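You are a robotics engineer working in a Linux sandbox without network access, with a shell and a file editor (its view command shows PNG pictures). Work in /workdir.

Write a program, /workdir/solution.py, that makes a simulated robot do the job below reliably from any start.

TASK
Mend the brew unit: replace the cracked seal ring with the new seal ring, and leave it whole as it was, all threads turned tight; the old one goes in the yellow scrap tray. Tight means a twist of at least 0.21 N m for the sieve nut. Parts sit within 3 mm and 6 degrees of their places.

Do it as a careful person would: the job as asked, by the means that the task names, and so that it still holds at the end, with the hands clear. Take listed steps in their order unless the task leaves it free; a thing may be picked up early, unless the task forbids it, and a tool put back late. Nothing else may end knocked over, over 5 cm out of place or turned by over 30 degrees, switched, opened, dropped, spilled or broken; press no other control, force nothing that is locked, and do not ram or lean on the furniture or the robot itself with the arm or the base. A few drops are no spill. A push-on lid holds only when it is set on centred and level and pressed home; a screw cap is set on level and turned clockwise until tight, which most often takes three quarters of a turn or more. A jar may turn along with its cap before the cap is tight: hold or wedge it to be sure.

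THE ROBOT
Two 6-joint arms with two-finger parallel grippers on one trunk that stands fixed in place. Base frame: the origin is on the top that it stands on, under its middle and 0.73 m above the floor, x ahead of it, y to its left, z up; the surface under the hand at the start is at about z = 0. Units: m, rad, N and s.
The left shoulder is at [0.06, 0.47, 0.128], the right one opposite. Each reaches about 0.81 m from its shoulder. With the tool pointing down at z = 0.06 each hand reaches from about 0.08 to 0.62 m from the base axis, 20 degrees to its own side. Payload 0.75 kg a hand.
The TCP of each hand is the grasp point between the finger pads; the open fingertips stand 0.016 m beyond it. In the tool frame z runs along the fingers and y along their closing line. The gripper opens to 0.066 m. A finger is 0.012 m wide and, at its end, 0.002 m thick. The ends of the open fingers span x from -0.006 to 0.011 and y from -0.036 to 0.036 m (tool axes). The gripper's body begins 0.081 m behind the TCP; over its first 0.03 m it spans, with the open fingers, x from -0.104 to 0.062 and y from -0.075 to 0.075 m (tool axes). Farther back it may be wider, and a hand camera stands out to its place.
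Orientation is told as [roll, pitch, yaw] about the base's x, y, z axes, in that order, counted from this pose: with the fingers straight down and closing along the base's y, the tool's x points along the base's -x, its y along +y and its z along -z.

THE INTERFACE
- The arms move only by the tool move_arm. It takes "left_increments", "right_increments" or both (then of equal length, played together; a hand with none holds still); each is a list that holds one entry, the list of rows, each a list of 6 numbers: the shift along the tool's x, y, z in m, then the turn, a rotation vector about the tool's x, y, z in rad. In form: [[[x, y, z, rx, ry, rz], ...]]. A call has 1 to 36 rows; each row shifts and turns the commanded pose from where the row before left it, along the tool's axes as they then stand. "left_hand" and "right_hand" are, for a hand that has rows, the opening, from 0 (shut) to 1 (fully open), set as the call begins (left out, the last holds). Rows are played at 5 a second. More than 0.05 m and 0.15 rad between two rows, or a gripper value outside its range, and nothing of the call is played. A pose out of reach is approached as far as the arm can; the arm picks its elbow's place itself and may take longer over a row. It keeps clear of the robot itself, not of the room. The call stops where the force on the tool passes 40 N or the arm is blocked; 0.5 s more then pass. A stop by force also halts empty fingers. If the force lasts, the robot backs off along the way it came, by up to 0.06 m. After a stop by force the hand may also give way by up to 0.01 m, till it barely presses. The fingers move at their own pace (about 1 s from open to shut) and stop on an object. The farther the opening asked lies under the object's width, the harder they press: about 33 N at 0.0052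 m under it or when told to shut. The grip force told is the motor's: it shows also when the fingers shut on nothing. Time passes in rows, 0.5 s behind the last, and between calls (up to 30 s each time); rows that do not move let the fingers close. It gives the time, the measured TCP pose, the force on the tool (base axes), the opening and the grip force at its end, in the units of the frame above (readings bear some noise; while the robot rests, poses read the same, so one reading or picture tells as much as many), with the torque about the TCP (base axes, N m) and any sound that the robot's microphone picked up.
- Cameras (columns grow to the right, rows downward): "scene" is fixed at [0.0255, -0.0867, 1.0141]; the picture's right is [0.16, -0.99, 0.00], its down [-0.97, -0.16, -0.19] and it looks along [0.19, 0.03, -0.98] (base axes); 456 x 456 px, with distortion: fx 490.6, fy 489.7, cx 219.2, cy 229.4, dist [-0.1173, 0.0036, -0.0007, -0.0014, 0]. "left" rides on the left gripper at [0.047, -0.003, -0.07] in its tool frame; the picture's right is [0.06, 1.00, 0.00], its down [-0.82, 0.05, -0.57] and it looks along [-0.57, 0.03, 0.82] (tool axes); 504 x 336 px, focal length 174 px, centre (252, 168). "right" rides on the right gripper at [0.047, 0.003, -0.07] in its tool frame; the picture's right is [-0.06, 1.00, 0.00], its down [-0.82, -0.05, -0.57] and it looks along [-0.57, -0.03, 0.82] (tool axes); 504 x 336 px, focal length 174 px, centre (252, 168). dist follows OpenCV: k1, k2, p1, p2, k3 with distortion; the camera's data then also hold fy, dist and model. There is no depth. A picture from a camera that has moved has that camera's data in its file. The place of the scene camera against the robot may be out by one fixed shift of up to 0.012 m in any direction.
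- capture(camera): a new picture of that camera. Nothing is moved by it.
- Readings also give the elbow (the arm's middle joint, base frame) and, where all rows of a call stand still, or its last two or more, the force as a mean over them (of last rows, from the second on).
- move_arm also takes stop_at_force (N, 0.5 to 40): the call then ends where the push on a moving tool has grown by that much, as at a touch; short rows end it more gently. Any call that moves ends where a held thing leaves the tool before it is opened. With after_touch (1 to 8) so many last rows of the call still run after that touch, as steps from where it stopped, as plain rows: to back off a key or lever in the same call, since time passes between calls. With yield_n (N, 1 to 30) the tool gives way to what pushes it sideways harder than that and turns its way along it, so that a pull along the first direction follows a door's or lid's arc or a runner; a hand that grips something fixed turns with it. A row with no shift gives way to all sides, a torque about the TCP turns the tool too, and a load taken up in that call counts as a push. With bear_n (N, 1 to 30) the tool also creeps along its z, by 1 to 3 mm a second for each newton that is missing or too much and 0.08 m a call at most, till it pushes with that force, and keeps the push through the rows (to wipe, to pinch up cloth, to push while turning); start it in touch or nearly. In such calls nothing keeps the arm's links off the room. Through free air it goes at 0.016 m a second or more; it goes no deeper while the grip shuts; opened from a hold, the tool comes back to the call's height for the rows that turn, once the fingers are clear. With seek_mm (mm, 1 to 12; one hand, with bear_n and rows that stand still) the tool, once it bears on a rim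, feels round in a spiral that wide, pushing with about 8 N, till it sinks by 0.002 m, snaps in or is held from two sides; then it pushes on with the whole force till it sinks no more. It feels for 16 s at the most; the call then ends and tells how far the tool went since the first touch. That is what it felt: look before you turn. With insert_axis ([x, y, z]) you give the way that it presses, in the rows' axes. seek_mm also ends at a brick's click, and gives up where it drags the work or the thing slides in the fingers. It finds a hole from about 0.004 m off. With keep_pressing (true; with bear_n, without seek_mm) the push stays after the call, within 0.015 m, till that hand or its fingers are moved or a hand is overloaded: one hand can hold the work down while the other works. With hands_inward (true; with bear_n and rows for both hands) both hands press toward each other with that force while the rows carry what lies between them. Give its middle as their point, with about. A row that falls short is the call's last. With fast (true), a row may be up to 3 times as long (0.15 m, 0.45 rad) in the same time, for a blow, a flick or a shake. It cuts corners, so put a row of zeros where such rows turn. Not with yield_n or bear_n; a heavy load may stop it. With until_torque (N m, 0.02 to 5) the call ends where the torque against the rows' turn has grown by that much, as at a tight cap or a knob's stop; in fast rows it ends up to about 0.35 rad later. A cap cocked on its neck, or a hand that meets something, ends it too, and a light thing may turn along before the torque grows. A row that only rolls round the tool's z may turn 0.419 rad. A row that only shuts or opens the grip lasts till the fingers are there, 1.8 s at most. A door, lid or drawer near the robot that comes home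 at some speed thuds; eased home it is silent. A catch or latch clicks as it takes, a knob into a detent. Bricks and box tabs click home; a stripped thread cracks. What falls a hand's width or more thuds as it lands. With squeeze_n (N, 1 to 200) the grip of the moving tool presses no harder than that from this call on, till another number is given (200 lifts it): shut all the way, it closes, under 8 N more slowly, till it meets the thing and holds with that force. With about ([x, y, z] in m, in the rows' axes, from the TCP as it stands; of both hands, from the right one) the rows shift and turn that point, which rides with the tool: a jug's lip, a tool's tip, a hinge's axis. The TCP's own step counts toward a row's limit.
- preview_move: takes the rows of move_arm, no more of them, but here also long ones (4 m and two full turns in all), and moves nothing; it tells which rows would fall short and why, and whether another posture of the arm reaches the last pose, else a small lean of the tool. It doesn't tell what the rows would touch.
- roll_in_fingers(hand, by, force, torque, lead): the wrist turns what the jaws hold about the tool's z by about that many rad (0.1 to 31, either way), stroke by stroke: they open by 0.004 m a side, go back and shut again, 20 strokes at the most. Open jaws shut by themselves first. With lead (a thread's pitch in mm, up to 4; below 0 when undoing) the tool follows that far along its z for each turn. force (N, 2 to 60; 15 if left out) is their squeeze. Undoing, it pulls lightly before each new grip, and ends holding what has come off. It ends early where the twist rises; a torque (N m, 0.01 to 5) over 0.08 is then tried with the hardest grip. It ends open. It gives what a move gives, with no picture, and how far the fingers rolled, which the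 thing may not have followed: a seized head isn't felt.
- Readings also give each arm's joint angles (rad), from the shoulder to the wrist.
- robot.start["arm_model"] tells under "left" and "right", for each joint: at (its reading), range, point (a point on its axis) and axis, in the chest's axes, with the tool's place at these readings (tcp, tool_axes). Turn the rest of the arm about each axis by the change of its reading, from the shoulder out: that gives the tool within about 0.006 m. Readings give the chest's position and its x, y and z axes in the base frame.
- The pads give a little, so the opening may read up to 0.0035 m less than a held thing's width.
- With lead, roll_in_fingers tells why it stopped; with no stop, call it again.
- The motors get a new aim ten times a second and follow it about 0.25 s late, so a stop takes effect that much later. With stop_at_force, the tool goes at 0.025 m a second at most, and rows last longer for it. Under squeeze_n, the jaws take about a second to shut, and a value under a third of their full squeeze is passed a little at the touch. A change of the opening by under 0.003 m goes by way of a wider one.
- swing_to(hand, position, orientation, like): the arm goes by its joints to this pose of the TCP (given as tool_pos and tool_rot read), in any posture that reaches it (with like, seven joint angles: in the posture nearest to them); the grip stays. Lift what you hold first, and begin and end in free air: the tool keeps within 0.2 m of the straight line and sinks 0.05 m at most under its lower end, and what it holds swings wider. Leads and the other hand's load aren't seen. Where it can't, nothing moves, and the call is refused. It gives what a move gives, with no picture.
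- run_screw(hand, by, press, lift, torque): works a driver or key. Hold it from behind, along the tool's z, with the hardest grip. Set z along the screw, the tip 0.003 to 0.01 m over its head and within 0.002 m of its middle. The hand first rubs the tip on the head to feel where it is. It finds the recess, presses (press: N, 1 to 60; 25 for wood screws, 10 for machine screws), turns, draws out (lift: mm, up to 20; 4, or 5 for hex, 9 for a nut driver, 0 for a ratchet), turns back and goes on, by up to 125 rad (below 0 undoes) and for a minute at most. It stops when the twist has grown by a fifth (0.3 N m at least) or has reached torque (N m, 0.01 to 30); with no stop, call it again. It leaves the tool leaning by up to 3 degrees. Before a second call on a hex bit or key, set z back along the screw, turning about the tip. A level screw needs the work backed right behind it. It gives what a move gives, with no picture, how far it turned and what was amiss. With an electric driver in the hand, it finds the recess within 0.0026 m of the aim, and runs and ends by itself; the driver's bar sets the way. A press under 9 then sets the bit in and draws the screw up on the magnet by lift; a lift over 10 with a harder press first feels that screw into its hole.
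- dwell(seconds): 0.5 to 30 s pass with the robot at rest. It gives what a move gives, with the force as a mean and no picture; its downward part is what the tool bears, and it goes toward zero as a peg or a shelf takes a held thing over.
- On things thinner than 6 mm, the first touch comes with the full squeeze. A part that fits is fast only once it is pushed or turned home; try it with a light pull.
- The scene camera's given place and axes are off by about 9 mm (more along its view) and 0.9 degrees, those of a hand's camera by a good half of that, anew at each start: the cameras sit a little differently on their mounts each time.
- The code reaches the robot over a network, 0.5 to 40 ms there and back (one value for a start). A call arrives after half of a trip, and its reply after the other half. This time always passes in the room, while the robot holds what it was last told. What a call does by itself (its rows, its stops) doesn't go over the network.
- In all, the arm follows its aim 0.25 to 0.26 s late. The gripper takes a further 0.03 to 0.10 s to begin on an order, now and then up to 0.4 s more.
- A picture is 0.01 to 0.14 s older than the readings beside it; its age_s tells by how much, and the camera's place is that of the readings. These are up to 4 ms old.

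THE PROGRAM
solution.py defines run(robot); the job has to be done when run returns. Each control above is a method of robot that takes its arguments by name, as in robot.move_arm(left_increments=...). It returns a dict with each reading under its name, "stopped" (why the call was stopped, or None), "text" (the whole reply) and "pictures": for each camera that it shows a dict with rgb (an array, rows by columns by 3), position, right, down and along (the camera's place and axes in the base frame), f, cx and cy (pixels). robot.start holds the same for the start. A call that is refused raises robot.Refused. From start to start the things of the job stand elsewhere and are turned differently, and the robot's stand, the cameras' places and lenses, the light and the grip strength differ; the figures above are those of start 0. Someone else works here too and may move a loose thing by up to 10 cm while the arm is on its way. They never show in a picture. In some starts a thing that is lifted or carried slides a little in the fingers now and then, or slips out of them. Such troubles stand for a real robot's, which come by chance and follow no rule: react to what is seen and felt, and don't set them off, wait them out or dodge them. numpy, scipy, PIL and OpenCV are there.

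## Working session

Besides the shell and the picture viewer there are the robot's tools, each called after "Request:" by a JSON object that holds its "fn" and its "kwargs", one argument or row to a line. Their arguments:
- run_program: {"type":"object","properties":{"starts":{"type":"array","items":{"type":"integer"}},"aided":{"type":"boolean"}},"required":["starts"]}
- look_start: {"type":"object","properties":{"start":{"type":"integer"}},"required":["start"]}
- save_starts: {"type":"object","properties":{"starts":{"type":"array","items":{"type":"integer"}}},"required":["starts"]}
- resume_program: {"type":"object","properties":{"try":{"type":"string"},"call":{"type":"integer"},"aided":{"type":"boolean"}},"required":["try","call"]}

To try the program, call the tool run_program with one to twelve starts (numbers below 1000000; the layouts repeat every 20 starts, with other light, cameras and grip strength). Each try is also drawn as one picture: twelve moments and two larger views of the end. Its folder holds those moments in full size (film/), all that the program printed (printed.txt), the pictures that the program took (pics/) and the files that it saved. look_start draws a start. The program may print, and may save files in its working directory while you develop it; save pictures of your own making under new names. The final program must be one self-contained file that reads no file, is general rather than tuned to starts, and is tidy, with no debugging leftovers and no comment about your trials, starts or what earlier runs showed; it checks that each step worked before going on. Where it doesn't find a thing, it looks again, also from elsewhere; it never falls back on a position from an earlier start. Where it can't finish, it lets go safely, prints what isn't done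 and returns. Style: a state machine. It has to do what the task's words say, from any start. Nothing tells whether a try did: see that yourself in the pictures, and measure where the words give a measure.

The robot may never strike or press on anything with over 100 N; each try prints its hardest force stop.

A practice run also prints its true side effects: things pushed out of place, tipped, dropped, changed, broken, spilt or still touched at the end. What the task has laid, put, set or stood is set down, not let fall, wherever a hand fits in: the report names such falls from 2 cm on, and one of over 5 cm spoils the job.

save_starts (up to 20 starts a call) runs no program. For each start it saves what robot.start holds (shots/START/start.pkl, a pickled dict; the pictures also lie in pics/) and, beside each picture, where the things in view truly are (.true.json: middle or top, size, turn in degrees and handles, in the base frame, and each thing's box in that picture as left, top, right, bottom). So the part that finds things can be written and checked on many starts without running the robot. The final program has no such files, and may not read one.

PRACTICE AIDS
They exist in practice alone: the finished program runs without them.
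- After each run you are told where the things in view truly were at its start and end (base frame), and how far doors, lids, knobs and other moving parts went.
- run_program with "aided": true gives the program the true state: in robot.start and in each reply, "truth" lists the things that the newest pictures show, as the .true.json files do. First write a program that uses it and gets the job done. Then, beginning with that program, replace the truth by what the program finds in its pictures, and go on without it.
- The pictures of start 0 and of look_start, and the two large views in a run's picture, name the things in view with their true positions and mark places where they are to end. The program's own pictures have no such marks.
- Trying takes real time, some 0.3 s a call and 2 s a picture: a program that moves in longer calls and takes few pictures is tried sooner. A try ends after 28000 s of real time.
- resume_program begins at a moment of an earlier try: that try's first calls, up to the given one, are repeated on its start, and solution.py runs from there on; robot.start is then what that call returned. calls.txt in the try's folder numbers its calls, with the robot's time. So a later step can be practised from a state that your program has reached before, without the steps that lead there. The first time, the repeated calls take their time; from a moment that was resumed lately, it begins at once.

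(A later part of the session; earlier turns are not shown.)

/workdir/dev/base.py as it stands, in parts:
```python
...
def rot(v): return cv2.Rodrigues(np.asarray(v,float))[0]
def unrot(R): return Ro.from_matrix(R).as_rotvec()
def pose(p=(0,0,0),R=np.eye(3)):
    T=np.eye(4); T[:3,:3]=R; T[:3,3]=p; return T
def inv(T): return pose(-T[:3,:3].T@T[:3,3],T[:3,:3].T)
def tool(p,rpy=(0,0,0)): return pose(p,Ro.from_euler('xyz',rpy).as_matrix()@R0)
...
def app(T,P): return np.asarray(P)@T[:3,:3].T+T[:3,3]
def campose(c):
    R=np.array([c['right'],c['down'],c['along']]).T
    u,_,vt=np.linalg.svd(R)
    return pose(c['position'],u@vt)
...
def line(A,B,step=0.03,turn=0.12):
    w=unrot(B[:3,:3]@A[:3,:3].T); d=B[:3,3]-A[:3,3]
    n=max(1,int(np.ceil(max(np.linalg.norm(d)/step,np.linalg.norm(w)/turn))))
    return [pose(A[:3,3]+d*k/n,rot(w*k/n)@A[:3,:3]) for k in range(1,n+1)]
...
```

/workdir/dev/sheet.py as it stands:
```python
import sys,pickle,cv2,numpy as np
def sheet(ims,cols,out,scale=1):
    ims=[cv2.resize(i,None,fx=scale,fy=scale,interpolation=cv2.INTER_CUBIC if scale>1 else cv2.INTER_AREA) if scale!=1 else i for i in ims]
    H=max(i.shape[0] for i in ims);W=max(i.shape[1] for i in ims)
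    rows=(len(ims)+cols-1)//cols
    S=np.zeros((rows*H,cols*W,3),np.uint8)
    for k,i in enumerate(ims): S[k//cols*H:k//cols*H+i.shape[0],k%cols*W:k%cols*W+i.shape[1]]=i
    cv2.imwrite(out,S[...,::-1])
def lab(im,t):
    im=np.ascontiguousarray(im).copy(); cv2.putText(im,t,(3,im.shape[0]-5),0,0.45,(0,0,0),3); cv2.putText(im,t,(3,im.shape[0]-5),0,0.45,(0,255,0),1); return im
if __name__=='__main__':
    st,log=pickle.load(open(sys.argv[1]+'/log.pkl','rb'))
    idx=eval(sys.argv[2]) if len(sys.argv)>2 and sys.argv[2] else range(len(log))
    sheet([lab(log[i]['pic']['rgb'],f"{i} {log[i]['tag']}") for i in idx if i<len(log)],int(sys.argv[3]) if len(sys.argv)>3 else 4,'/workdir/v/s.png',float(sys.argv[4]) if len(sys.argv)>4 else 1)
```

Request:
{"fn": "run_program", "kwargs": {
  "starts": [0,3,24,8,42],
  "aided": true
}}

```text
start 0: the program ran to its end; ended at 91 s after 54 calls; force stops 0; side effects: none; picture: runs/008_start0/film.png
truly, at the start (base frame, m): new seal ring middle [0.178, -0.146, 0.004], turned 31.0 degrees; shower sieve middle [0.26, 0.09, 0.105], turned -90.0 degrees; sieve nut middle [0.26, 0.09, 0.118], turned -90.0 degrees; cracked seal ring middle [0.26, 0.09, 0.096], turned -90.0 degrees; yellow scrap tray top [0.299, -0.226, 0.004], turned -71.0 degrees; scrap tray middle [0.299, -0.226, 0.013], turned -71.0 degrees; leaflet middle [0.547, 0.077, 0.133], turned -86.0 degrees
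truly, at the end (base frame, m): new seal ring middle [0.178, -0.146, 0.004], turned 31.0 degrees; shower sieve middle [0.26, 0.09, 0.105], turned -90.0 degrees; sieve nut middle [0.26, 0.09, 0.118], turned -90.0 degrees; cracked seal ring middle [0.26, 0.09, 0.096], turned -90.0 degrees; yellow scrap tray top [0.299, -0.226, 0.004], turned -71.0 degrees; scrap tray middle [0.299, -0.226, 0.013], turned -71.0 degrees; leaflet middle [0.547, 0.077, 0.133], turned -86.0 degrees
left 0.2 0.04 4 d [ 1.5 -9.4  4.8  5.1  4.8  1.8] b [ 1.2 -2.9 -1.3  2.1  0.1  3.5] tau [-0.04 -0.37 -3.23 -0.14 -2.28 -0.02] [-0.15  0.44  0.05  0.   -0.16  0.01]
left 0.2 0.02 1 d [  1.9 -10.    4.9   2.9   4.6   3.8] b [-0.9 -2.   6.6  1.6 -7.3  1.3] tau [-0.11 -0.36 -3.17 -0.18 -2.26 -0.03] [-0.08  0.32 -0.08 -0.03 -0.22 -0.01]
left 0.2 0.02 6 d [ 2.7 -9.3  5.2  3.4  4.2  2. ] b [-0.8 -1.4 -3.7  1.9  3.4 -0.9] tau [-0.1  -0.43 -3.02 -0.18 -2.1  -0.02] [-0.09  0.38  0.06 -0.   -0.16  0.02]
left 0.1 0.04 4 d [ 2.9 -7.8  7.9  4.2  4.   3.1] b [ 1.9  4.5 -4.9  7.5  6.4 -1.4] tau [-0.01 -0.46 -2.46 -0.18 -1.51 -0.07] [-0.07  0.16  0.13 -0.04 -0.08 -0.01]
left 0.1 0.02 1 d [ 4.1 -6.   6.7  3.   3.2  6.3] b [-4.2  6.7 -7.1  6.5  7.  -6.4] tau [-0.01 -0.44 -2.55 -0.19 -1.59 -0.07] [-0.03  0.18  0.01  0.02 -0.15  0.01]
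left 0.1 0.02 6 d [ 1.9 -3.3  4.5  2.3  3.4  1.8] b [ 1.4  5.5 -3.1  6.   5.7 -0.5] tau [-0.1  -0.43 -2.48 -0.21 -1.56 -0.05] [ 0.    0.14 -0.24  0.01 -0.28  0.  ]
right 0.2 0.04 4 d [ 0.9 -9.7  8.6  2.9  2.2 -0.1] b [-0.1 -3.6 -1.9  5.   2.3 -3.6] tau [-0.04 -0.4  -3.05 -0.09 -2.22 -0.01] [-0.06  0.32 -0.09  0.06 -0.2   0.01]
right 0.2 0.02 1 d [ -0.3 -10.5   5.7   4.1   7.4   1. ] b [ -1.  -11.2   4.    6.7   0.6  -1.5] tau [-0.01 -0.36 -3.02 -0.09 -2.21 -0.01] [-0.03  0.28 -0.16  0.02 -0.27  0.  ]
right 0.2 0.02 6 d [  3.7 -10.    5.6   3.3   5.8   1.1] b [-2.4 -3.4 -1.9  4.6  1.3 -3.2] tau [-0.11 -0.23 -2.86 -0.12 -2.14 -0.01] [-0.12  0.29 -0.16 -0.04 -0.27 -0.  ]
right 0.1 0.04 4 d [ 2.6 -5.4  5.9  4.1  5.3  3.7] b [ 1.2 -0.4  3.   9.2 -2.  -2.4] tau [-0.04 -0.42 -2.47 -0.17 -1.61 -0.06] [-0.07  0.15  0.03 -0.01 -0.13  0.01]
right 0.1 0.02 1 d [ 1.1 -6.8  4.4  4.8  8.9  0.4] b [ 3.7  1.5  2.9  7.7 -2.8  1.6] tau [-0.05 -0.46 -2.53 -0.16 -1.63 -0.04] [-0.01  0.14  0.   -0.01 -0.13 -0.01]
right 0.1 0.02 6 d [ 1.5 -6.9  7.8  3.1  3.2 -1. ] b [-3.6 -1.5  0.3  8.7  2.9 -7.9] tau [ 0.   -0.42 -2.35 -0.14 -1.53 -0.06] [ 0.01  0.13 -0.17  0.02 -0.23 -0.  ]

start 3: the program ran to its end; ended at 92 s after 54 calls; force stops 0; side effects: none; picture: runs/008_start3/film.png
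truly, at the start (base frame, m): new seal ring middle [0.16, -0.044, 0.004], turned 23.0 degrees; shower sieve middle [0.31, 0.09, 0.105], turned -90.0 degrees; sieve nut middle [0.31, 0.09, 0.118], turned -90.0 degrees; cracked seal ring middle [0.31, 0.09, 0.096], turned -90.0 degrees; yellow scrap tray top [0.323, -0.271, 0.004], turned -78.0 degrees; scrap tray middle [0.323, -0.271, 0.013], turned -78.0 degrees; leaflet middle [0.611, 0.132, 0.133], turned -96.0 degrees
truly, at the end (base frame, m): new seal ring middle [0.16, -0.044, 0.004], turned 23.0 degrees; shower sieve middle [0.31, 0.09, 0.105], turned -90.0 degrees; sieve nut middle [0.31, 0.09, 0.118], turned -90.0 degrees; cracked seal ring middle [0.31, 0.09, 0.096], turned -90.0 degrees; yellow scrap tray top [0.323, -0.271, 0.004], turned -78.0 degrees; scrap tray middle [0.323, -0.271, 0.013], turned -78.0 degrees
left 0.2 0.04 4 d [ 2.1 -7.8  1.9  2.9  7.1  0.2] b [-0.7 -1.6 -1.3  2.3 -0.4 -2.1] tau [-0.05 -0.22 -2.88 -0.13 -2.15 -0.02] [-0.07  0.34 -0.02  0.02 -0.17  0.  ]
left 0.2 0.02 1 d [  1.9 -12.6   9.4   3.    1.2   0.5] b [ 0.4 -3.7 -3.1  0.6  3.8 -0.4] tau [-0.08 -0.21 -2.71 -0.15 -2.03 -0.03] [-0.1   0.31 -0.07 -0.02 -0.19  0.01]
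left 0.2 0.02 6 d [  0.6 -11.6   5.2   6.2   5.8  -1.1] b [-0.8 -3.2 -0.   1.9  0.7 -0.6] tau [-0.13 -0.15 -2.87 -0.17 -2.18 -0.01] [-0.04  0.37 -0.04  0.   -0.23  0.01]
left 0.1 0.04 4 d [ 0.4 -4.4  4.1  3.9  3.9 -2.5] b [-3.6  0.9 -1.3  7.5  4.8 -8.2] tau [-0.1  -0.34 -2.28 -0.19 -1.52 -0.03] [-0.06  0.15 -0.1   0.01 -0.19  0.01]
left 0.1 0.02 1 d [ 2.4 -7.8  6.6  3.8  3.6  0.8] b [ 5.1 -2.8 -0.7  5.8  5.4  2.3] tau [-0.08 -0.34 -2.35 -0.17 -1.58 -0.04] [-0.05  0.2  -0.01 -0.02 -0.15  0.01]
left 0.1 0.02 6 d [ 3.6 -6.2  4.4  2.   3.9  1.9] b [-1.9  2.2 -1.7  7.7  2.7 -6.8] tau [-0.05 -0.33 -2.27 -0.16 -1.51 -0.02] [-0.01  0.22  0.21  0.01 -0.02  0.  ]
right 0.2 0.04 4 d [-0.9 -9.2  6.4  4.9  3.5  0.5] b [-1.4 -4.1 -1.1  4.3 -0.9 -2.3] tau [ 0.02 -0.37 -3.03 -0.08 -2.15 -0.01] [-0.08  0.35  0.06  0.03 -0.12  0.02]
right 0.2 0.02 1 d [-1.4 -9.8  6.3  3.   3.7  1. ] b [-2.5 -6.3  1.9  4.8 -0.6 -2.9] tau [-0.06 -0.37 -3.11 -0.14 -2.19 -0.03] [-0.09  0.42  0.02 -0.02 -0.23  0.  ]
right 0.2 0.02 6 d [ 1.9 -9.5  5.3  4.   5.4  2.7] b [-2.  -3.8 -1.1  4.6 -0.2 -1.8] tau [-0.1  -0.26 -3.13 -0.16 -2.28 -0.02] [ 0.    0.29 -0.11  0.05 -0.25  0.01]
right 0.1 0.04 4 d [ 1.9 -5.4  6.1  2.5  5.   1.9] b [-2.8  0.8 -2.4 11.8  4.2 -9.1] tau [-0.01 -0.44 -2.64 -0.15 -1.64 -0.04] [-0.04  0.14 -0.04  0.02 -0.17 -0.01]
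right 0.1 0.02 1 d [ 2.1 -6.6  8.7  3.7  2.1  0.8] b [-1.8  4.1 -1.6 10.7  2.2 -8. ] tau [-0.02 -0.47 -2.57 -0.17 -1.61 -0.06] [-0.03  0.15 -0.05 -0.01 -0.14 -0.01]
right 0.1 0.02 6 d [ 2.6 -5.9  8.1  3.   3.   1.9] b [-3.3  0.3 -1.6  9.2  2.6 -7.1] tau [-0.07 -0.47 -2.68 -0.21 -1.67 -0.05] [-0.03  0.15 -0.02 -0.03 -0.15 -0.01]

start 24: the program ran to its end; ended at 93 s after 54 calls; force stops 0; side effects: none; picture: runs/008_start24/film.png
truly, at the start (base frame, m): new seal ring middle [0.158, -0.167, 0.004], turned 19.0 degrees; shower sieve middle [0.31, 0.14, 0.105], turned -90.0 degrees; sieve nut middle [0.31, 0.14, 0.118], turned -90.0 degrees; cracked seal ring middle [0.31, 0.14, 0.096], turned -90.0 degrees; yellow scrap tray top [0.379, -0.155, 0.004], turned -69.0 degrees; scrap tray middle [0.379, -0.155, 0.013], turned -69.0 degrees; leaflet middle [0.574, 0.194, 0.133], turned -105.0 degrees
truly, at the end (base frame, m): new seal ring middle [0.158, -0.167, 0.004], turned 19.0 degrees; shower sieve middle [0.31, 0.14, 0.105], turned -90.0 degrees; sieve nut middle [0.31, 0.14, 0.118], turned -90.0 degrees; cracked seal ring middle [0.31, 0.14, 0.096], turned -90.0 degrees; yellow scrap tray top [0.379, -0.155, 0.004], turned -69.0 degrees; scrap tray middle [0.379, -0.155, 0.013], turned -69.0 degrees; leaflet middle [0.574, 0.194, 0.133], turned -105.0 degrees
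left 0.2 0.04 4 d [  1.  -10.2   7.2   6.    5.    2.2] b [-0.2 -1.6 -1.6  5.1  1.1  1.8] tau [-0.11 -0.41 -3.06 -0.2  -2.21 -0.02] [-0.11  0.38  0.01 -0.01 -0.17 -0.01]
left 0.2 0.02 1 d [ -3.1 -11.4   7.1   4.8   3.8  -0.9] b [-0.7 -7.8  5.9  5.1 -2.1  1.5] tau [-0.07 -0.4  -2.86 -0.17 -2.09 -0.02] [-0.05  0.34 -0.06 -0.   -0.22 -0.  ]
left 0.2 0.02 6 d [ 2.3 -8.4  3.9  3.6  5.5  2.6] b [-1.1 -2.3  0.2  4.  -0.6 -1.4] tau [-0.09 -0.37 -3.05 -0.17 -2.21 -0.04] [-0.06  0.36  0.01 -0.   -0.19  0.01]
left 0.1 0.04 4 d [ 2.5 -4.5  6.   2.3  5.9  1.1] b [-2.1  5.6 -5.2  9.5  6.1 -5.9] tau [-0.   -0.45 -2.5  -0.16 -1.54 -0.05] [-0.01  0.03 -0.11  0.03 -0.22 -0.02]
left 0.1 0.02 1 d [ 1.8 -3.7  7.1  3.1  3.8  3.3] b [-3.1  7.9 -6.9  9.6  3.  -6.4] tau [-0.03 -0.56 -2.6  -0.21 -1.62 -0.05] [ 0.01  0.22  0.06  0.02 -0.1  -0.  ]
left 0.1 0.02 6 d [ 1.4 -5.3  4.6  3.6  8.5 -0.7] b [ 0.4  2.5 -2.9  7.3  4.4 -1.6] tau [-0.09 -0.53 -2.62 -0.26 -1.66 -0.07] [ 0.02  0.15 -0.08  0.03 -0.18 -0.01]
right 0.2 0.04 4 d [  0.6 -11.5   6.4   4.1   4.6   1.9] b [ 0.5 -2.8 -0.1  0.2 -2.6  1. ] tau [ 0.03 -0.41 -3.08 -0.1  -2.14 -0.02] [-0.11  0.45  0.18 -0.01 -0.05 -0.01]
right 0.2 0.02 1 d [ -2.4 -11.1   6.6   4.7   4.1  -0.2] b [ 0.1 -3.4  3.4  0.8 -5.4  0.1] tau [-0.02 -0.46 -3.18 -0.12 -2.22 -0.01] [-0.15  0.38 -0.05 -0.04 -0.23  0.  ]
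right 0.2 0.02 6 d [ 2.8 -9.2  3.9  1.9  5.   4.7] b [-1.5 -3.9  2.3  2.  -1.4 -3.1] tau [-0.1  -0.42 -3.22 -0.15 -2.25 -0.04] [-0.03  0.32 -0.07  0.02 -0.23  0.01]
right 0.1 0.04 4 d [ 1.1 -8.7  8.2  3.2  2.8  1.7] b [-2.2  0.4  1.   3.7  2.8 -6.4] tau [-0.03 -0.48 -2.61 -0.16 -1.61 -0.06] [-0.07  0.15  0.05 -0.01 -0.12 -0.01]
right 0.1 0.02 1 d [ 0.3 -5.6  7.1  2.   2.8 -0.2] b [ -6.1  10.4   1.1   5.   -6.7 -10.5] tau [-0.01 -0.49 -2.57 -0.15 -1.56 -0.06] [ 0.    0.19  0.12  0.04 -0.08  0.  ]
right 0.1 0.02 6 d [ 0.7 -4.   7.   2.6  3.9  0.1] b [-6.2  3.  -1.1  8.   1.5 -8.5] tau [ 0.01 -0.5  -2.67 -0.17 -1.62 -0.06] [-0.09  0.2   0.02 -0.04 -0.16  0.01]

start 8: the program ran to its end; ended at 92 s after 54 calls; force stops 0; side effects: none; picture: runs/008_start8/film.png
truly, at the start (base frame, m): new seal ring middle [0.16, -0.091, 0.004], turned -34.0 degrees; shower sieve middle [0.31, 0.14, 0.105], turned -90.0 degrees; sieve nut middle [0.31, 0.14, 0.118], turned -90.0 degrees; cracked seal ring middle [0.31, 0.14, 0.096], turned -90.0 degrees; yellow scrap tray top [0.398, -0.08, 0.004], turned -89.0 degrees; scrap tray middle [0.398, -0.08, 0.013], turned -89.0 degrees; leaflet middle [0.641, 0.208, 0.133], turned -87.0 degrees
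truly, at the end (base frame, m): new seal ring middle [0.16, -0.091, 0.004], turned -34.0 degrees; shower sieve middle [0.31, 0.14, 0.105], turned -90.0 degrees; sieve nut middle [0.31, 0.14, 0.118], turned -90.0 degrees; cracked seal ring middle [0.31, 0.14, 0.096], turned -90.0 degrees; yellow scrap tray top [0.398, -0.08, 0.004], turned -89.0 degrees; scrap tray middle [0.398, -0.08, 0.013], turned -89.0 degrees
left 0.2 0.04 4 d [-0.  -8.3  4.   2.7  2.5  0.3] b [-1.8 -5.   1.1  4.3 -3.4 -0.9] tau [-0.01 -0.14 -2.66 -0.09 -2.04 -0.  ] [-0.09  0.34 -0.03  0.03 -0.16  0.01]
left 0.2 0.02 1 d [  0.1 -10.2   4.5   3.7   4.9   1.4] b [-0.4 -2.3 -1.8  4.5 -5.7 -2.7] tau [-0.06 -0.18 -2.6  -0.12 -1.94 -0.03] [-0.07  0.3  -0.11 -0.02 -0.24  0.01]
left 0.2 0.02 6 d [  0.4 -10.4   5.6   3.9   1.6  -1.3] b [-1.9 -6.1  0.4  3.  -2.8 -2. ] tau [-0.03 -0.03 -2.31 -0.11 -1.73 -0.02] [ 0.02  0.41  0.11  0.03 -0.05  0.  ]
left 0.1 0.04 4 d [ 2.8 -4.5  5.2  1.8  3.5  2.4] b [-1.   2.3 -0.9  9.7 -1.6 -6.1] tau [-0.08 -0.33 -2.16 -0.15 -1.43 -0.02] [ 0.03  0.13  0.07  0.01 -0.11 -0.03]
left 0.1 0.02 1 d [ 0.1 -6.6  5.1  1.9  4.3  0.2] b [ -6.3   7.1  -2.9   9.1  -4.9 -11. ] tau [-0.02 -0.39 -2.23 -0.16 -1.45 -0.05] [-0.01  0.18 -0.04 -0.   -0.17 -0.01]
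left 0.1 0.02 6 d [ 2.1 -6.5  4.7  4.4  5.3  0.9] b [-0.7 -0.9 -0.3  8.8  0.6 -2.1] tau [-0.04 -0.34 -2.33 -0.19 -1.54 -0.06] [-0.06  0.14 -0.05 -0.   -0.15  0.01]
right 0.2 0.04 4 d [  1.5 -10.5   3.5   3.7   7.1   1.3] b [-1.3 -0.4 -1.8  4.  -0.6 -2.6] tau [-0.05 -0.38 -3.17 -0.12 -2.25 -0.01] [-0.13  0.32 -0.05 -0.01 -0.18  0.01]
right 0.2 0.02 1 d [ -1.6 -10.7   7.    3.2   2.3  -0.3] b [-4.   3.  -4.5  4.9 -0.2 -4.4] tau [-0.03 -0.38 -3.   -0.1  -2.14 -0.01] [-0.07  0.37  0.02  0.   -0.17  0.02]
right 0.2 0.02 6 d [  2.1 -12.6   8.2   2.3   2.6  -0.5] b [-2.3 -2.5 -0.9  5.5  0.4 -3.6] tau [-0.14 -0.33 -3.07 -0.14 -2.21  0.01] [-0.08  0.34 -0.12  0.01 -0.27  0.02]
right 0.1 0.04 4 d [-0.8 -6.3  7.   3.6  3.4 -2.6] b [-1.5  6.2 -6.5  9.2  5.9 -4.4] tau [-0.05 -0.45 -2.56 -0.16 -1.63 -0.03] [-0.08  0.16 -0.02  0.02 -0.14  0.01]
right 0.1 0.02 1 d [ 2.7 -5.3  7.2  3.2  2.1  1.3] b [ 4.5 -0.5 -3.8  7.9  9.  -0.8] tau [-0.09 -0.4  -2.48 -0.2  -1.55 -0.05] [-0.05  0.15 -0.03 -0.01 -0.18  0.01]
right 0.1 0.02 6 d [ 3.1 -6.9  6.7  3.4  6.3  2.9] b [-0.9  2.1 -3.   7.6  3.6 -4.7] tau [-0.1  -0.44 -2.61 -0.2  -1.68 -0.05] [ 0.01  0.14 -0.05  0.03 -0.18 -0.01]

start 42: the program ran to its end; ended at 92 s after 54 calls; force stops 0; side effects: none; picture: runs/008_start42/film.png
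truly, at the start (base frame, m): new seal ring middle [0.211, -0.063, 0.004], turned -75.0 degrees; shower sieve middle [0.31, 0.14, 0.105], turned -90.0 degrees; sieve nut middle [0.31, 0.14, 0.118], turned -90.0 degrees; cracked seal ring middle [0.31, 0.14, 0.096], turned -90.0 degrees; yellow scrap tray top [0.406, -0.112, 0.004], turned -101.0 degrees; scrap tray middle [0.406, -0.112, 0.013], turned -101.0 degrees; leaflet middle [0.614, 0.04, 0.133], turned -82.0 degrees
truly, at the end (base frame, m): new seal ring middle [0.211, -0.063, 0.004], turned -75.0 degrees; shower sieve middle [0.31, 0.14, 0.105], turned -90.0 degrees; sieve nut middle [0.31, 0.14, 0.118], turned -90.0 degrees; cracked seal ring middle [0.31, 0.14, 0.096], turned -90.0 degrees; yellow scrap tray top [0.406, -0.112, 0.004], turned -101.0 degrees; scrap tray middle [0.406, -0.112, 0.013], turned -101.0 degrees
left 0.2 0.04 4 d [-0.3 -9.9  5.9  5.1  5.8  1. ] b [-0.6 -4.1  0.1  4.  -0.1 -2. ] tau [-0.05 -0.37 -3.15 -0.14 -2.23 -0.  ] [-0.15  0.42  0.02  0.   -0.15  0.  ]
left 0.2 0.02 1 d [-0.  -9.7  6.2  3.7  4.5  2.3] b [-3.5 -5.8  2.1  5.2 -2.2 -4.8] tau [ 0.   -0.38 -3.11 -0.13 -2.18 -0.03] [-0.09  0.35 -0.14 -0.01 -0.25  0.02]
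left 0.2 0.02 6 d [ 2.  -9.2  5.   2.9  5.2  0.6] b [-1.6 -6.2  2.6  6.  -1.1 -4.3] tau [-0.06 -0.36 -3.18 -0.15 -2.21 -0.03] [-0.    0.32 -0.09  0.03 -0.24  0.01]
left 0.1 0.04 4 d [ 2.4 -4.8  4.5  1.5  6.6  2.2] b [-2.   0.2 -1.9 10.4  4.4 -7.9] tau [-0.05 -0.49 -2.48 -0.21 -1.49 -0.05] [-0.06  0.14  0.02 -0.   -0.06 -0.01]
left 0.1 0.02 1 d [ 1.1 -6.1  6.7  4.1  3.2 -1.4] b [ 1.5 -0.7 -1.5  7.6  4.8 -3.4] tau [-0.02 -0.5  -2.66 -0.2  -1.66 -0.07] [-0.02  0.18  0.06 -0.   -0.11  0.  ]
left 0.1 0.02 6 d [-0.1 -5.6  7.3  4.5  3.   0.5] b [-1.4 -2.5  0.7 10.5  1.6 -8.3] tau [-0.06 -0.44 -2.46 -0.21 -1.52 -0.04] [-0.07  0.14  0.05 -0.06 -0.1  -0.01]
right 0.2 0.04 4 d [  0.1 -10.3   7.7   4.7   3.8   0.4] b [-2.3 -2.5 -0.4  5.5 -2.  -5.3] tau [-0.08 -0.39 -3.28 -0.16 -2.39 -0.01] [-0.14  0.38 -0.07 -0.03 -0.25 -0.01]
right 0.2 0.02 1 d [ 1.6 -9.4  6.3  2.5  6.3  1.4] b [-0.2 -2.2 -1.4  4.7  0.7 -0.6] tau [-0.01 -0.43 -3.2  -0.08 -2.33  0.  ] [-0.11  0.38  0.   -0.03 -0.19  0.02]
right 0.2 0.02 6 d [  2.8 -10.4   5.8   2.5   5.4   1.7] b [-1.3 -2.4 -1.4  4.1 -0.1 -3. ] tau [-0.1  -0.29 -3.14 -0.15 -2.31 -0.01] [-0.04  0.37 -0.07  0.01 -0.2   0.01]
right 0.1 0.04 4 d [ 1.8 -5.9  6.4  5.7  5.9 -0.1] b [-2.1  1.9 -1.6  8.7  3.7 -6. ] tau [-0.05 -0.51 -2.7  -0.21 -1.77 -0.07] [-0.05  0.17 -0.01  0.01 -0.16  0.01]
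right 0.1 0.02 1 d [ 1.3 -5.3  6.8  4.2  5.8 -0.7] b [-2.2 -0.5 -0.3  8.9  3.4 -7.1] tau [-0.09 -0.48 -2.61 -0.2  -1.65 -0.03] [-0.01  0.14 -0.08  0.02 -0.25  0.  ]
right 0.1 0.02 6 d [ 2.9 -5.   6.1  3.7  3.9  0.5] b [-2.2  2.  -1.9  9.1  1.4 -4.7] tau [-0.05 -0.5  -2.71 -0.17 -1.7  -0.04] [ 0.03  0.17  0.05  0.08 -0.16  0.  ]
```

```bash
cd /workdir; cat > dev/t5.py <<'E'
from edge0 import *
import json,itertools
def sproj(c,P):
    T=inv(campose(c)); K=np.array([[c['f'],0,c['cx']-.5],[0,c.get('fy',c['f']),c['cy']-.5],[0,0,1]])
    return cv2.projectPoints(np.asarray(P,float),unrot(T[:3,:3]),T[:3,3],K,np.array(c.get('dist',np.zeros(5))))[0][:,0]
def box(im,c,T,lo,hi,S,col=(0,255,0)):
    V=np.array(list(itertools.product(*zip(lo,hi)))); u=(sproj(c,app(T,V))*S).astype(int)
    for a in range(8):
        for b in (1,2,4):
            if not a&b: cv2.line(im,tuple(u[a].tolist()),tuple(u[a|b].tolist()),col,1)
ims=[]
for i in (16,18,1,13):
    d=pickle.load(open(f'/workdir/shots/{i}/start.pkl','rb')); c=d['pictures']['scene']; S=2.1
    im=cv2.resize((255*(c['rgb']/255)**.6).astype(np.uint8),None,fx=S,fy=S,interpolation=cv2.INTER_CUBIC)
    for h in ('left','right'):
        T=tool(d[h+'_tool_pos'],d[h+'_tool_rot'])
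        box(im,c,T,[-.104,-.075,-.111],[.062,.075,-.081],S)
        box(im,c,T,[-.006,-.036,0],[.011,.036,.016],S)
        box(im,c,T,[-.13,-.025,-.16],[-.07,.025,-.10],S,(255,0,0))
    for t in json.load(open(f'/workdir/shots/{i}/pics/000_scene.true.json'))['things']:
        if t['name'] in('leaflet','scrap tray'): box(im,c,pose(t['centre'],rot([0,0,np.radians(t['yaw'])])),-np.array(t['size'])/2,np.array(t['size'])/2,S,(255,0,255))
    box(im,c,np.eye(4),[-.05,-.05,0],[.05,.05,.05],S)
    box(im,c,np.eye(4),[-.025,-.025,.05],[.025,.025,.3],S)
    ims.append(im)
sheet(ims,2,'/workdir/v/s.png')
E
python3 dev/t5.py
```

```text
(no output)
```

View /workdir/v/s.png

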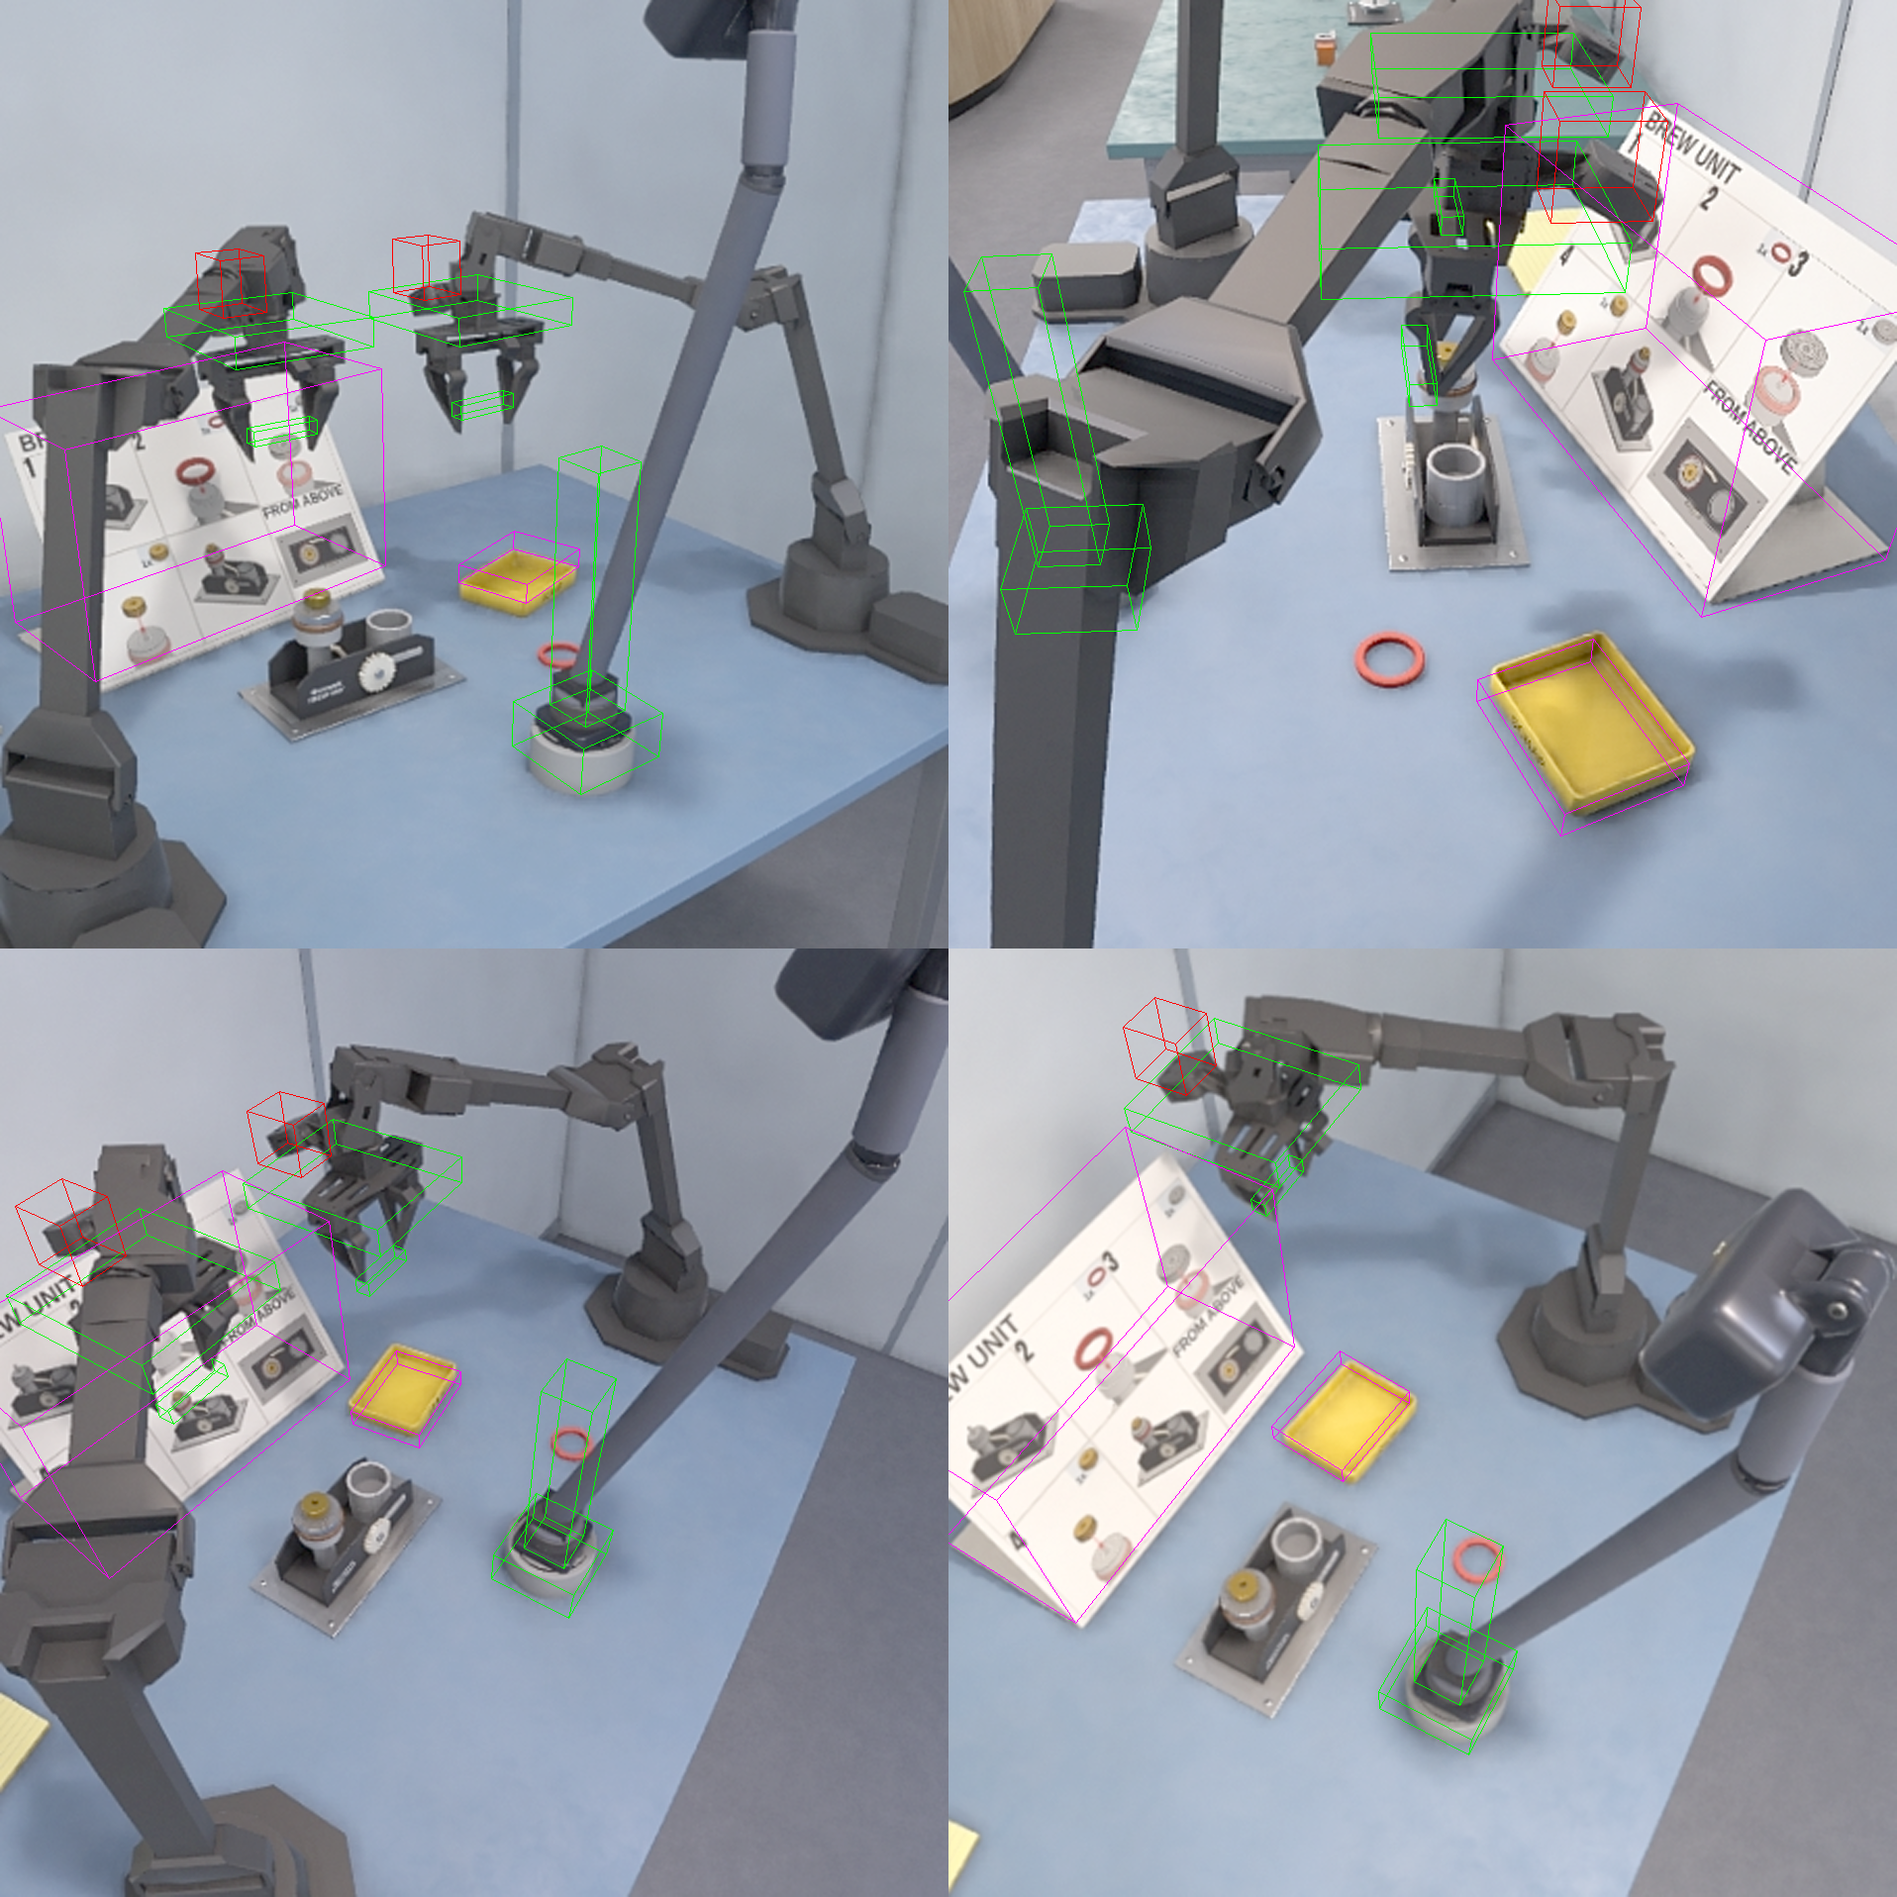

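```bash
cd /workdir; ls; ls dev runs; cat dev/base.py; cat solution.py
```

```text
dev
pics
runs
shots
solution.py
start0
v
dev:
M.pkl
__pycache__
base.py
edge0.py
mounts.pkl
sheet.py
t1.py
t2.py
t3.py
t4.py
t5.py
views.pkl

runs:
002_start0
003_start0
004_start0
004_start16
004_start3
004_start8
008_start0
008_start24
008_start3
008_start42
008_start8
import numpy as np, cv2, pickle
from scipy.spatial.transform import Rotation as Ro
np.set_printoptions(precision=4,suppress=True,linewidth=200)
R0=np.diag([-1,1,-1.])
def rot(v): return cv2.Rodrigues(np.asarray(v,float))[0]
def unrot(R): return Ro.from_matrix(R).as_rotvec()
def pose(p=(0,0,0),R=np.eye(3)):
    T=np.eye(4); T[:3,:3]=R; T[:3,3]=p; return T
def inv(T): return pose(-T[:3,:3].T@T[:3,3],T[:3,:3].T)
def tool(p,rpy=(0,0,0)): return pose(p,Ro.from_euler('xyz',rpy).as_matrix()@R0)
def rpy(T): return Ro.from_matrix(T[:3,:3]@R0).as_euler('xyz')
def app(T,P): return np.asarray(P)@T[:3,:3].T+T[:3,3]
def campose(c):
    R=np.array([c['right'],c['down'],c['along']]).T
    u,_,vt=np.linalg.svd(R)
    return pose(c['position'],u@vt)
J=[0,1,3,4,5,6]
class Kin:
    def __init__(s,start,h):
        m=start['arm_model'][h]
        s.at=np.array(m['at'])[J]; s.ax=np.array(m['axis'])[J]; s.ax/=np.linalg.norm(s.ax,axis=1)[:,None]
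        s.pt=np.array(m['point'])[J]+[0,0,0.128]; s.rng=np.array(m['range'])[J]
        u,_,vt=np.linalg.svd(np.array(m['tool_axes']).T)
        s.T0=pose(np.array(m['tcp'])+[0,0,0.128],u@vt)
    def fk(s,q,jac=False):
        T=np.eye(4); A=[];P=[]
        for a,p,d in zip(s.ax,s.pt,q-s.at):
            A.append(T[:3,:3]@a); P.append(app(T,p))
            R=rot(a*d); T=T@pose(p-R@p,R)
        T=T@s.T0
        if not jac: return T
        A=np.array(A);P=np.array(P)
        return T,np.vstack([np.cross(A,T[:3,3]-P).T,A.T])
    def ik(s,G,q):
        q=q.copy()
        for i in range(40):
            T,Jm=s.fk(q,True); e=np.r_[G[:3,3]-T[:3,3],unrot(G[:3,:3]@T[:3,:3].T)]
            if np.abs(e).max()<1e-5: return q
            dq=Jm.T@np.linalg.solve(Jm@Jm.T+1e-5*np.eye(6),e)
            q=np.clip(q+dq*min(1,0.4/np.abs(dq).max()),s.rng[:,0],s.rng[:,1])
        return None
def rows_of(path):
    out=[]
    for A,B in zip(path[:-1],path[1:]):
        D=inv(A)@B; out.append([float(x) for x in np.r_[D[:3,3],unrot(D[:3,:3])]])
    return out
def line(A,B,step=0.03,turn=0.12):
    w=unrot(B[:3,:3]@A[:3,:3].T); d=B[:3,3]-A[:3,3]
    n=max(1,int(np.ceil(max(np.linalg.norm(d)/step,np.linalg.norm(w)/turn))))
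    return [pose(A[:3,3]+d*k/n,rot(w*k/n)@A[:3,:3]) for k in range(1,n+1)]
class Arm:
    def __init__(s,robot,h,log,start=None):
        s.robot=robot; s.h=h; s.r=robot.start; s.kin=Kin(start or robot.start,h); s.cmd=s.T(); s.log=log
    def T(s): return tool(s.r[s.h+'_tool_pos'],s.r[s.h+'_tool_rot'])
    def q(s): return np.array(s.r[s.h+'_joint angles'])[J]
    def play(s,path,hand=None,**k):
        rows=rows_of([s.cmd]+path)
        if hand is not None: k[s.h+'_hand']=hand
        for i in range(0,len(rows),36):
            s.r=s.robot.move_arm(**{s.h+'_increments':[rows[i:i+36]]},**k)
            if s.r['stopped']: print('STOP',s.r['stopped']); break
        s.cmd=path[-1]
        return s.r
    def dither(s,G,amps=(1.5,1.3,1.1,0.9,0.7,0.5),hold=2,band=np.array([.004,.011,.008,.003,.003,.003])):
        q=s.kin.ik(G,s.q())
        if q is None: print('no ik'); return [G,G]
        out=[]
        for i,a in enumerate(amps): out+=[s.kin.fk(q+band*[1,-1,1,1,-1,1]*a*(-1)**i)]*hold
        return out+[G]*3
    def go(s,G,settle=True,step=0.03,**k):
        return s.play(line(s.cmd,G,step)+(s.dither(G) if settle else [G,G]),**k)
    def pic(s,tag='',cam=None):
        c=s.robot.capture(camera=cam or s.h); p=c['pictures'][cam or s.h]
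        s.log.append(dict(tag=tag,h=s.h,r=s.r,pic=p,cmd=s.cmd.copy(),truth=c.get('truth')))
        return p
    def show(s,tag):
        r=s.r;h=s.h;T=s.T()
        print(tag,r['t'],r[h+'_tool_pos'],'err',(T[:3,3]-s.cmd[:3,3]).round(4)*1000,(unrot(T[:3,:3]@s.cmd[:3,:3].T)*1000).round(0),'F',r.get(h+'_mean force',r[h+'_force']),r[h+'_wrist_torque'],'w',r[h+'_width'],r[h+'_finger_force'])
import sys; sys.path.insert(0,'/workdir/dev')
from base import *
def run(robot):
    log=[]
    for h,sg in (('left',1),('right',-1)):
      L=Arm(robot,h,log)
      for p in ([0.22,0.12*sg,0.2],[0.12,0.25*sg,0.1]):
        if p[2]<.15: L.go(tool(p[:2]+[0.2]),settle=False)
        L.go(tool(p),settle=False); q0=L.kin.ik(L.cmd,L.q())
        for amp,n in ((0.04,4),(0.02,1),(0.02,6)):
            E=[];Tq=[]
            for s in (1,-1,1,-1):
                qa=L.kin.ik(L.cmd,L.q()); qb=q0+s*amp*np.array([1,-1,1,1,1,1])
                L.play([L.kin.fk(qa+(qb-qa)*k/n) for k in list(range(1,n+1))+[n,n]])
                qm=L.kin.ik(L.T(),L.q()); E.append(qb-qm)
                Tq.append(L.kin.fk(qm,True)[1].T@np.r_[L.r[h+'_mean force'],L.r[h+'_wrist_torque']])
            E=np.array(E)*1000;Tq=np.array(Tq)
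            print(h,p[2],amp,n,'d',((E[0]+E[2]-E[1]-E[3])/4).round(1),'b',E.mean(0).round(1),'tau',((Tq[0]+Tq[2]-Tq[1]-Tq[3])/4).round(2),Tq.mean(0).round(2))
```

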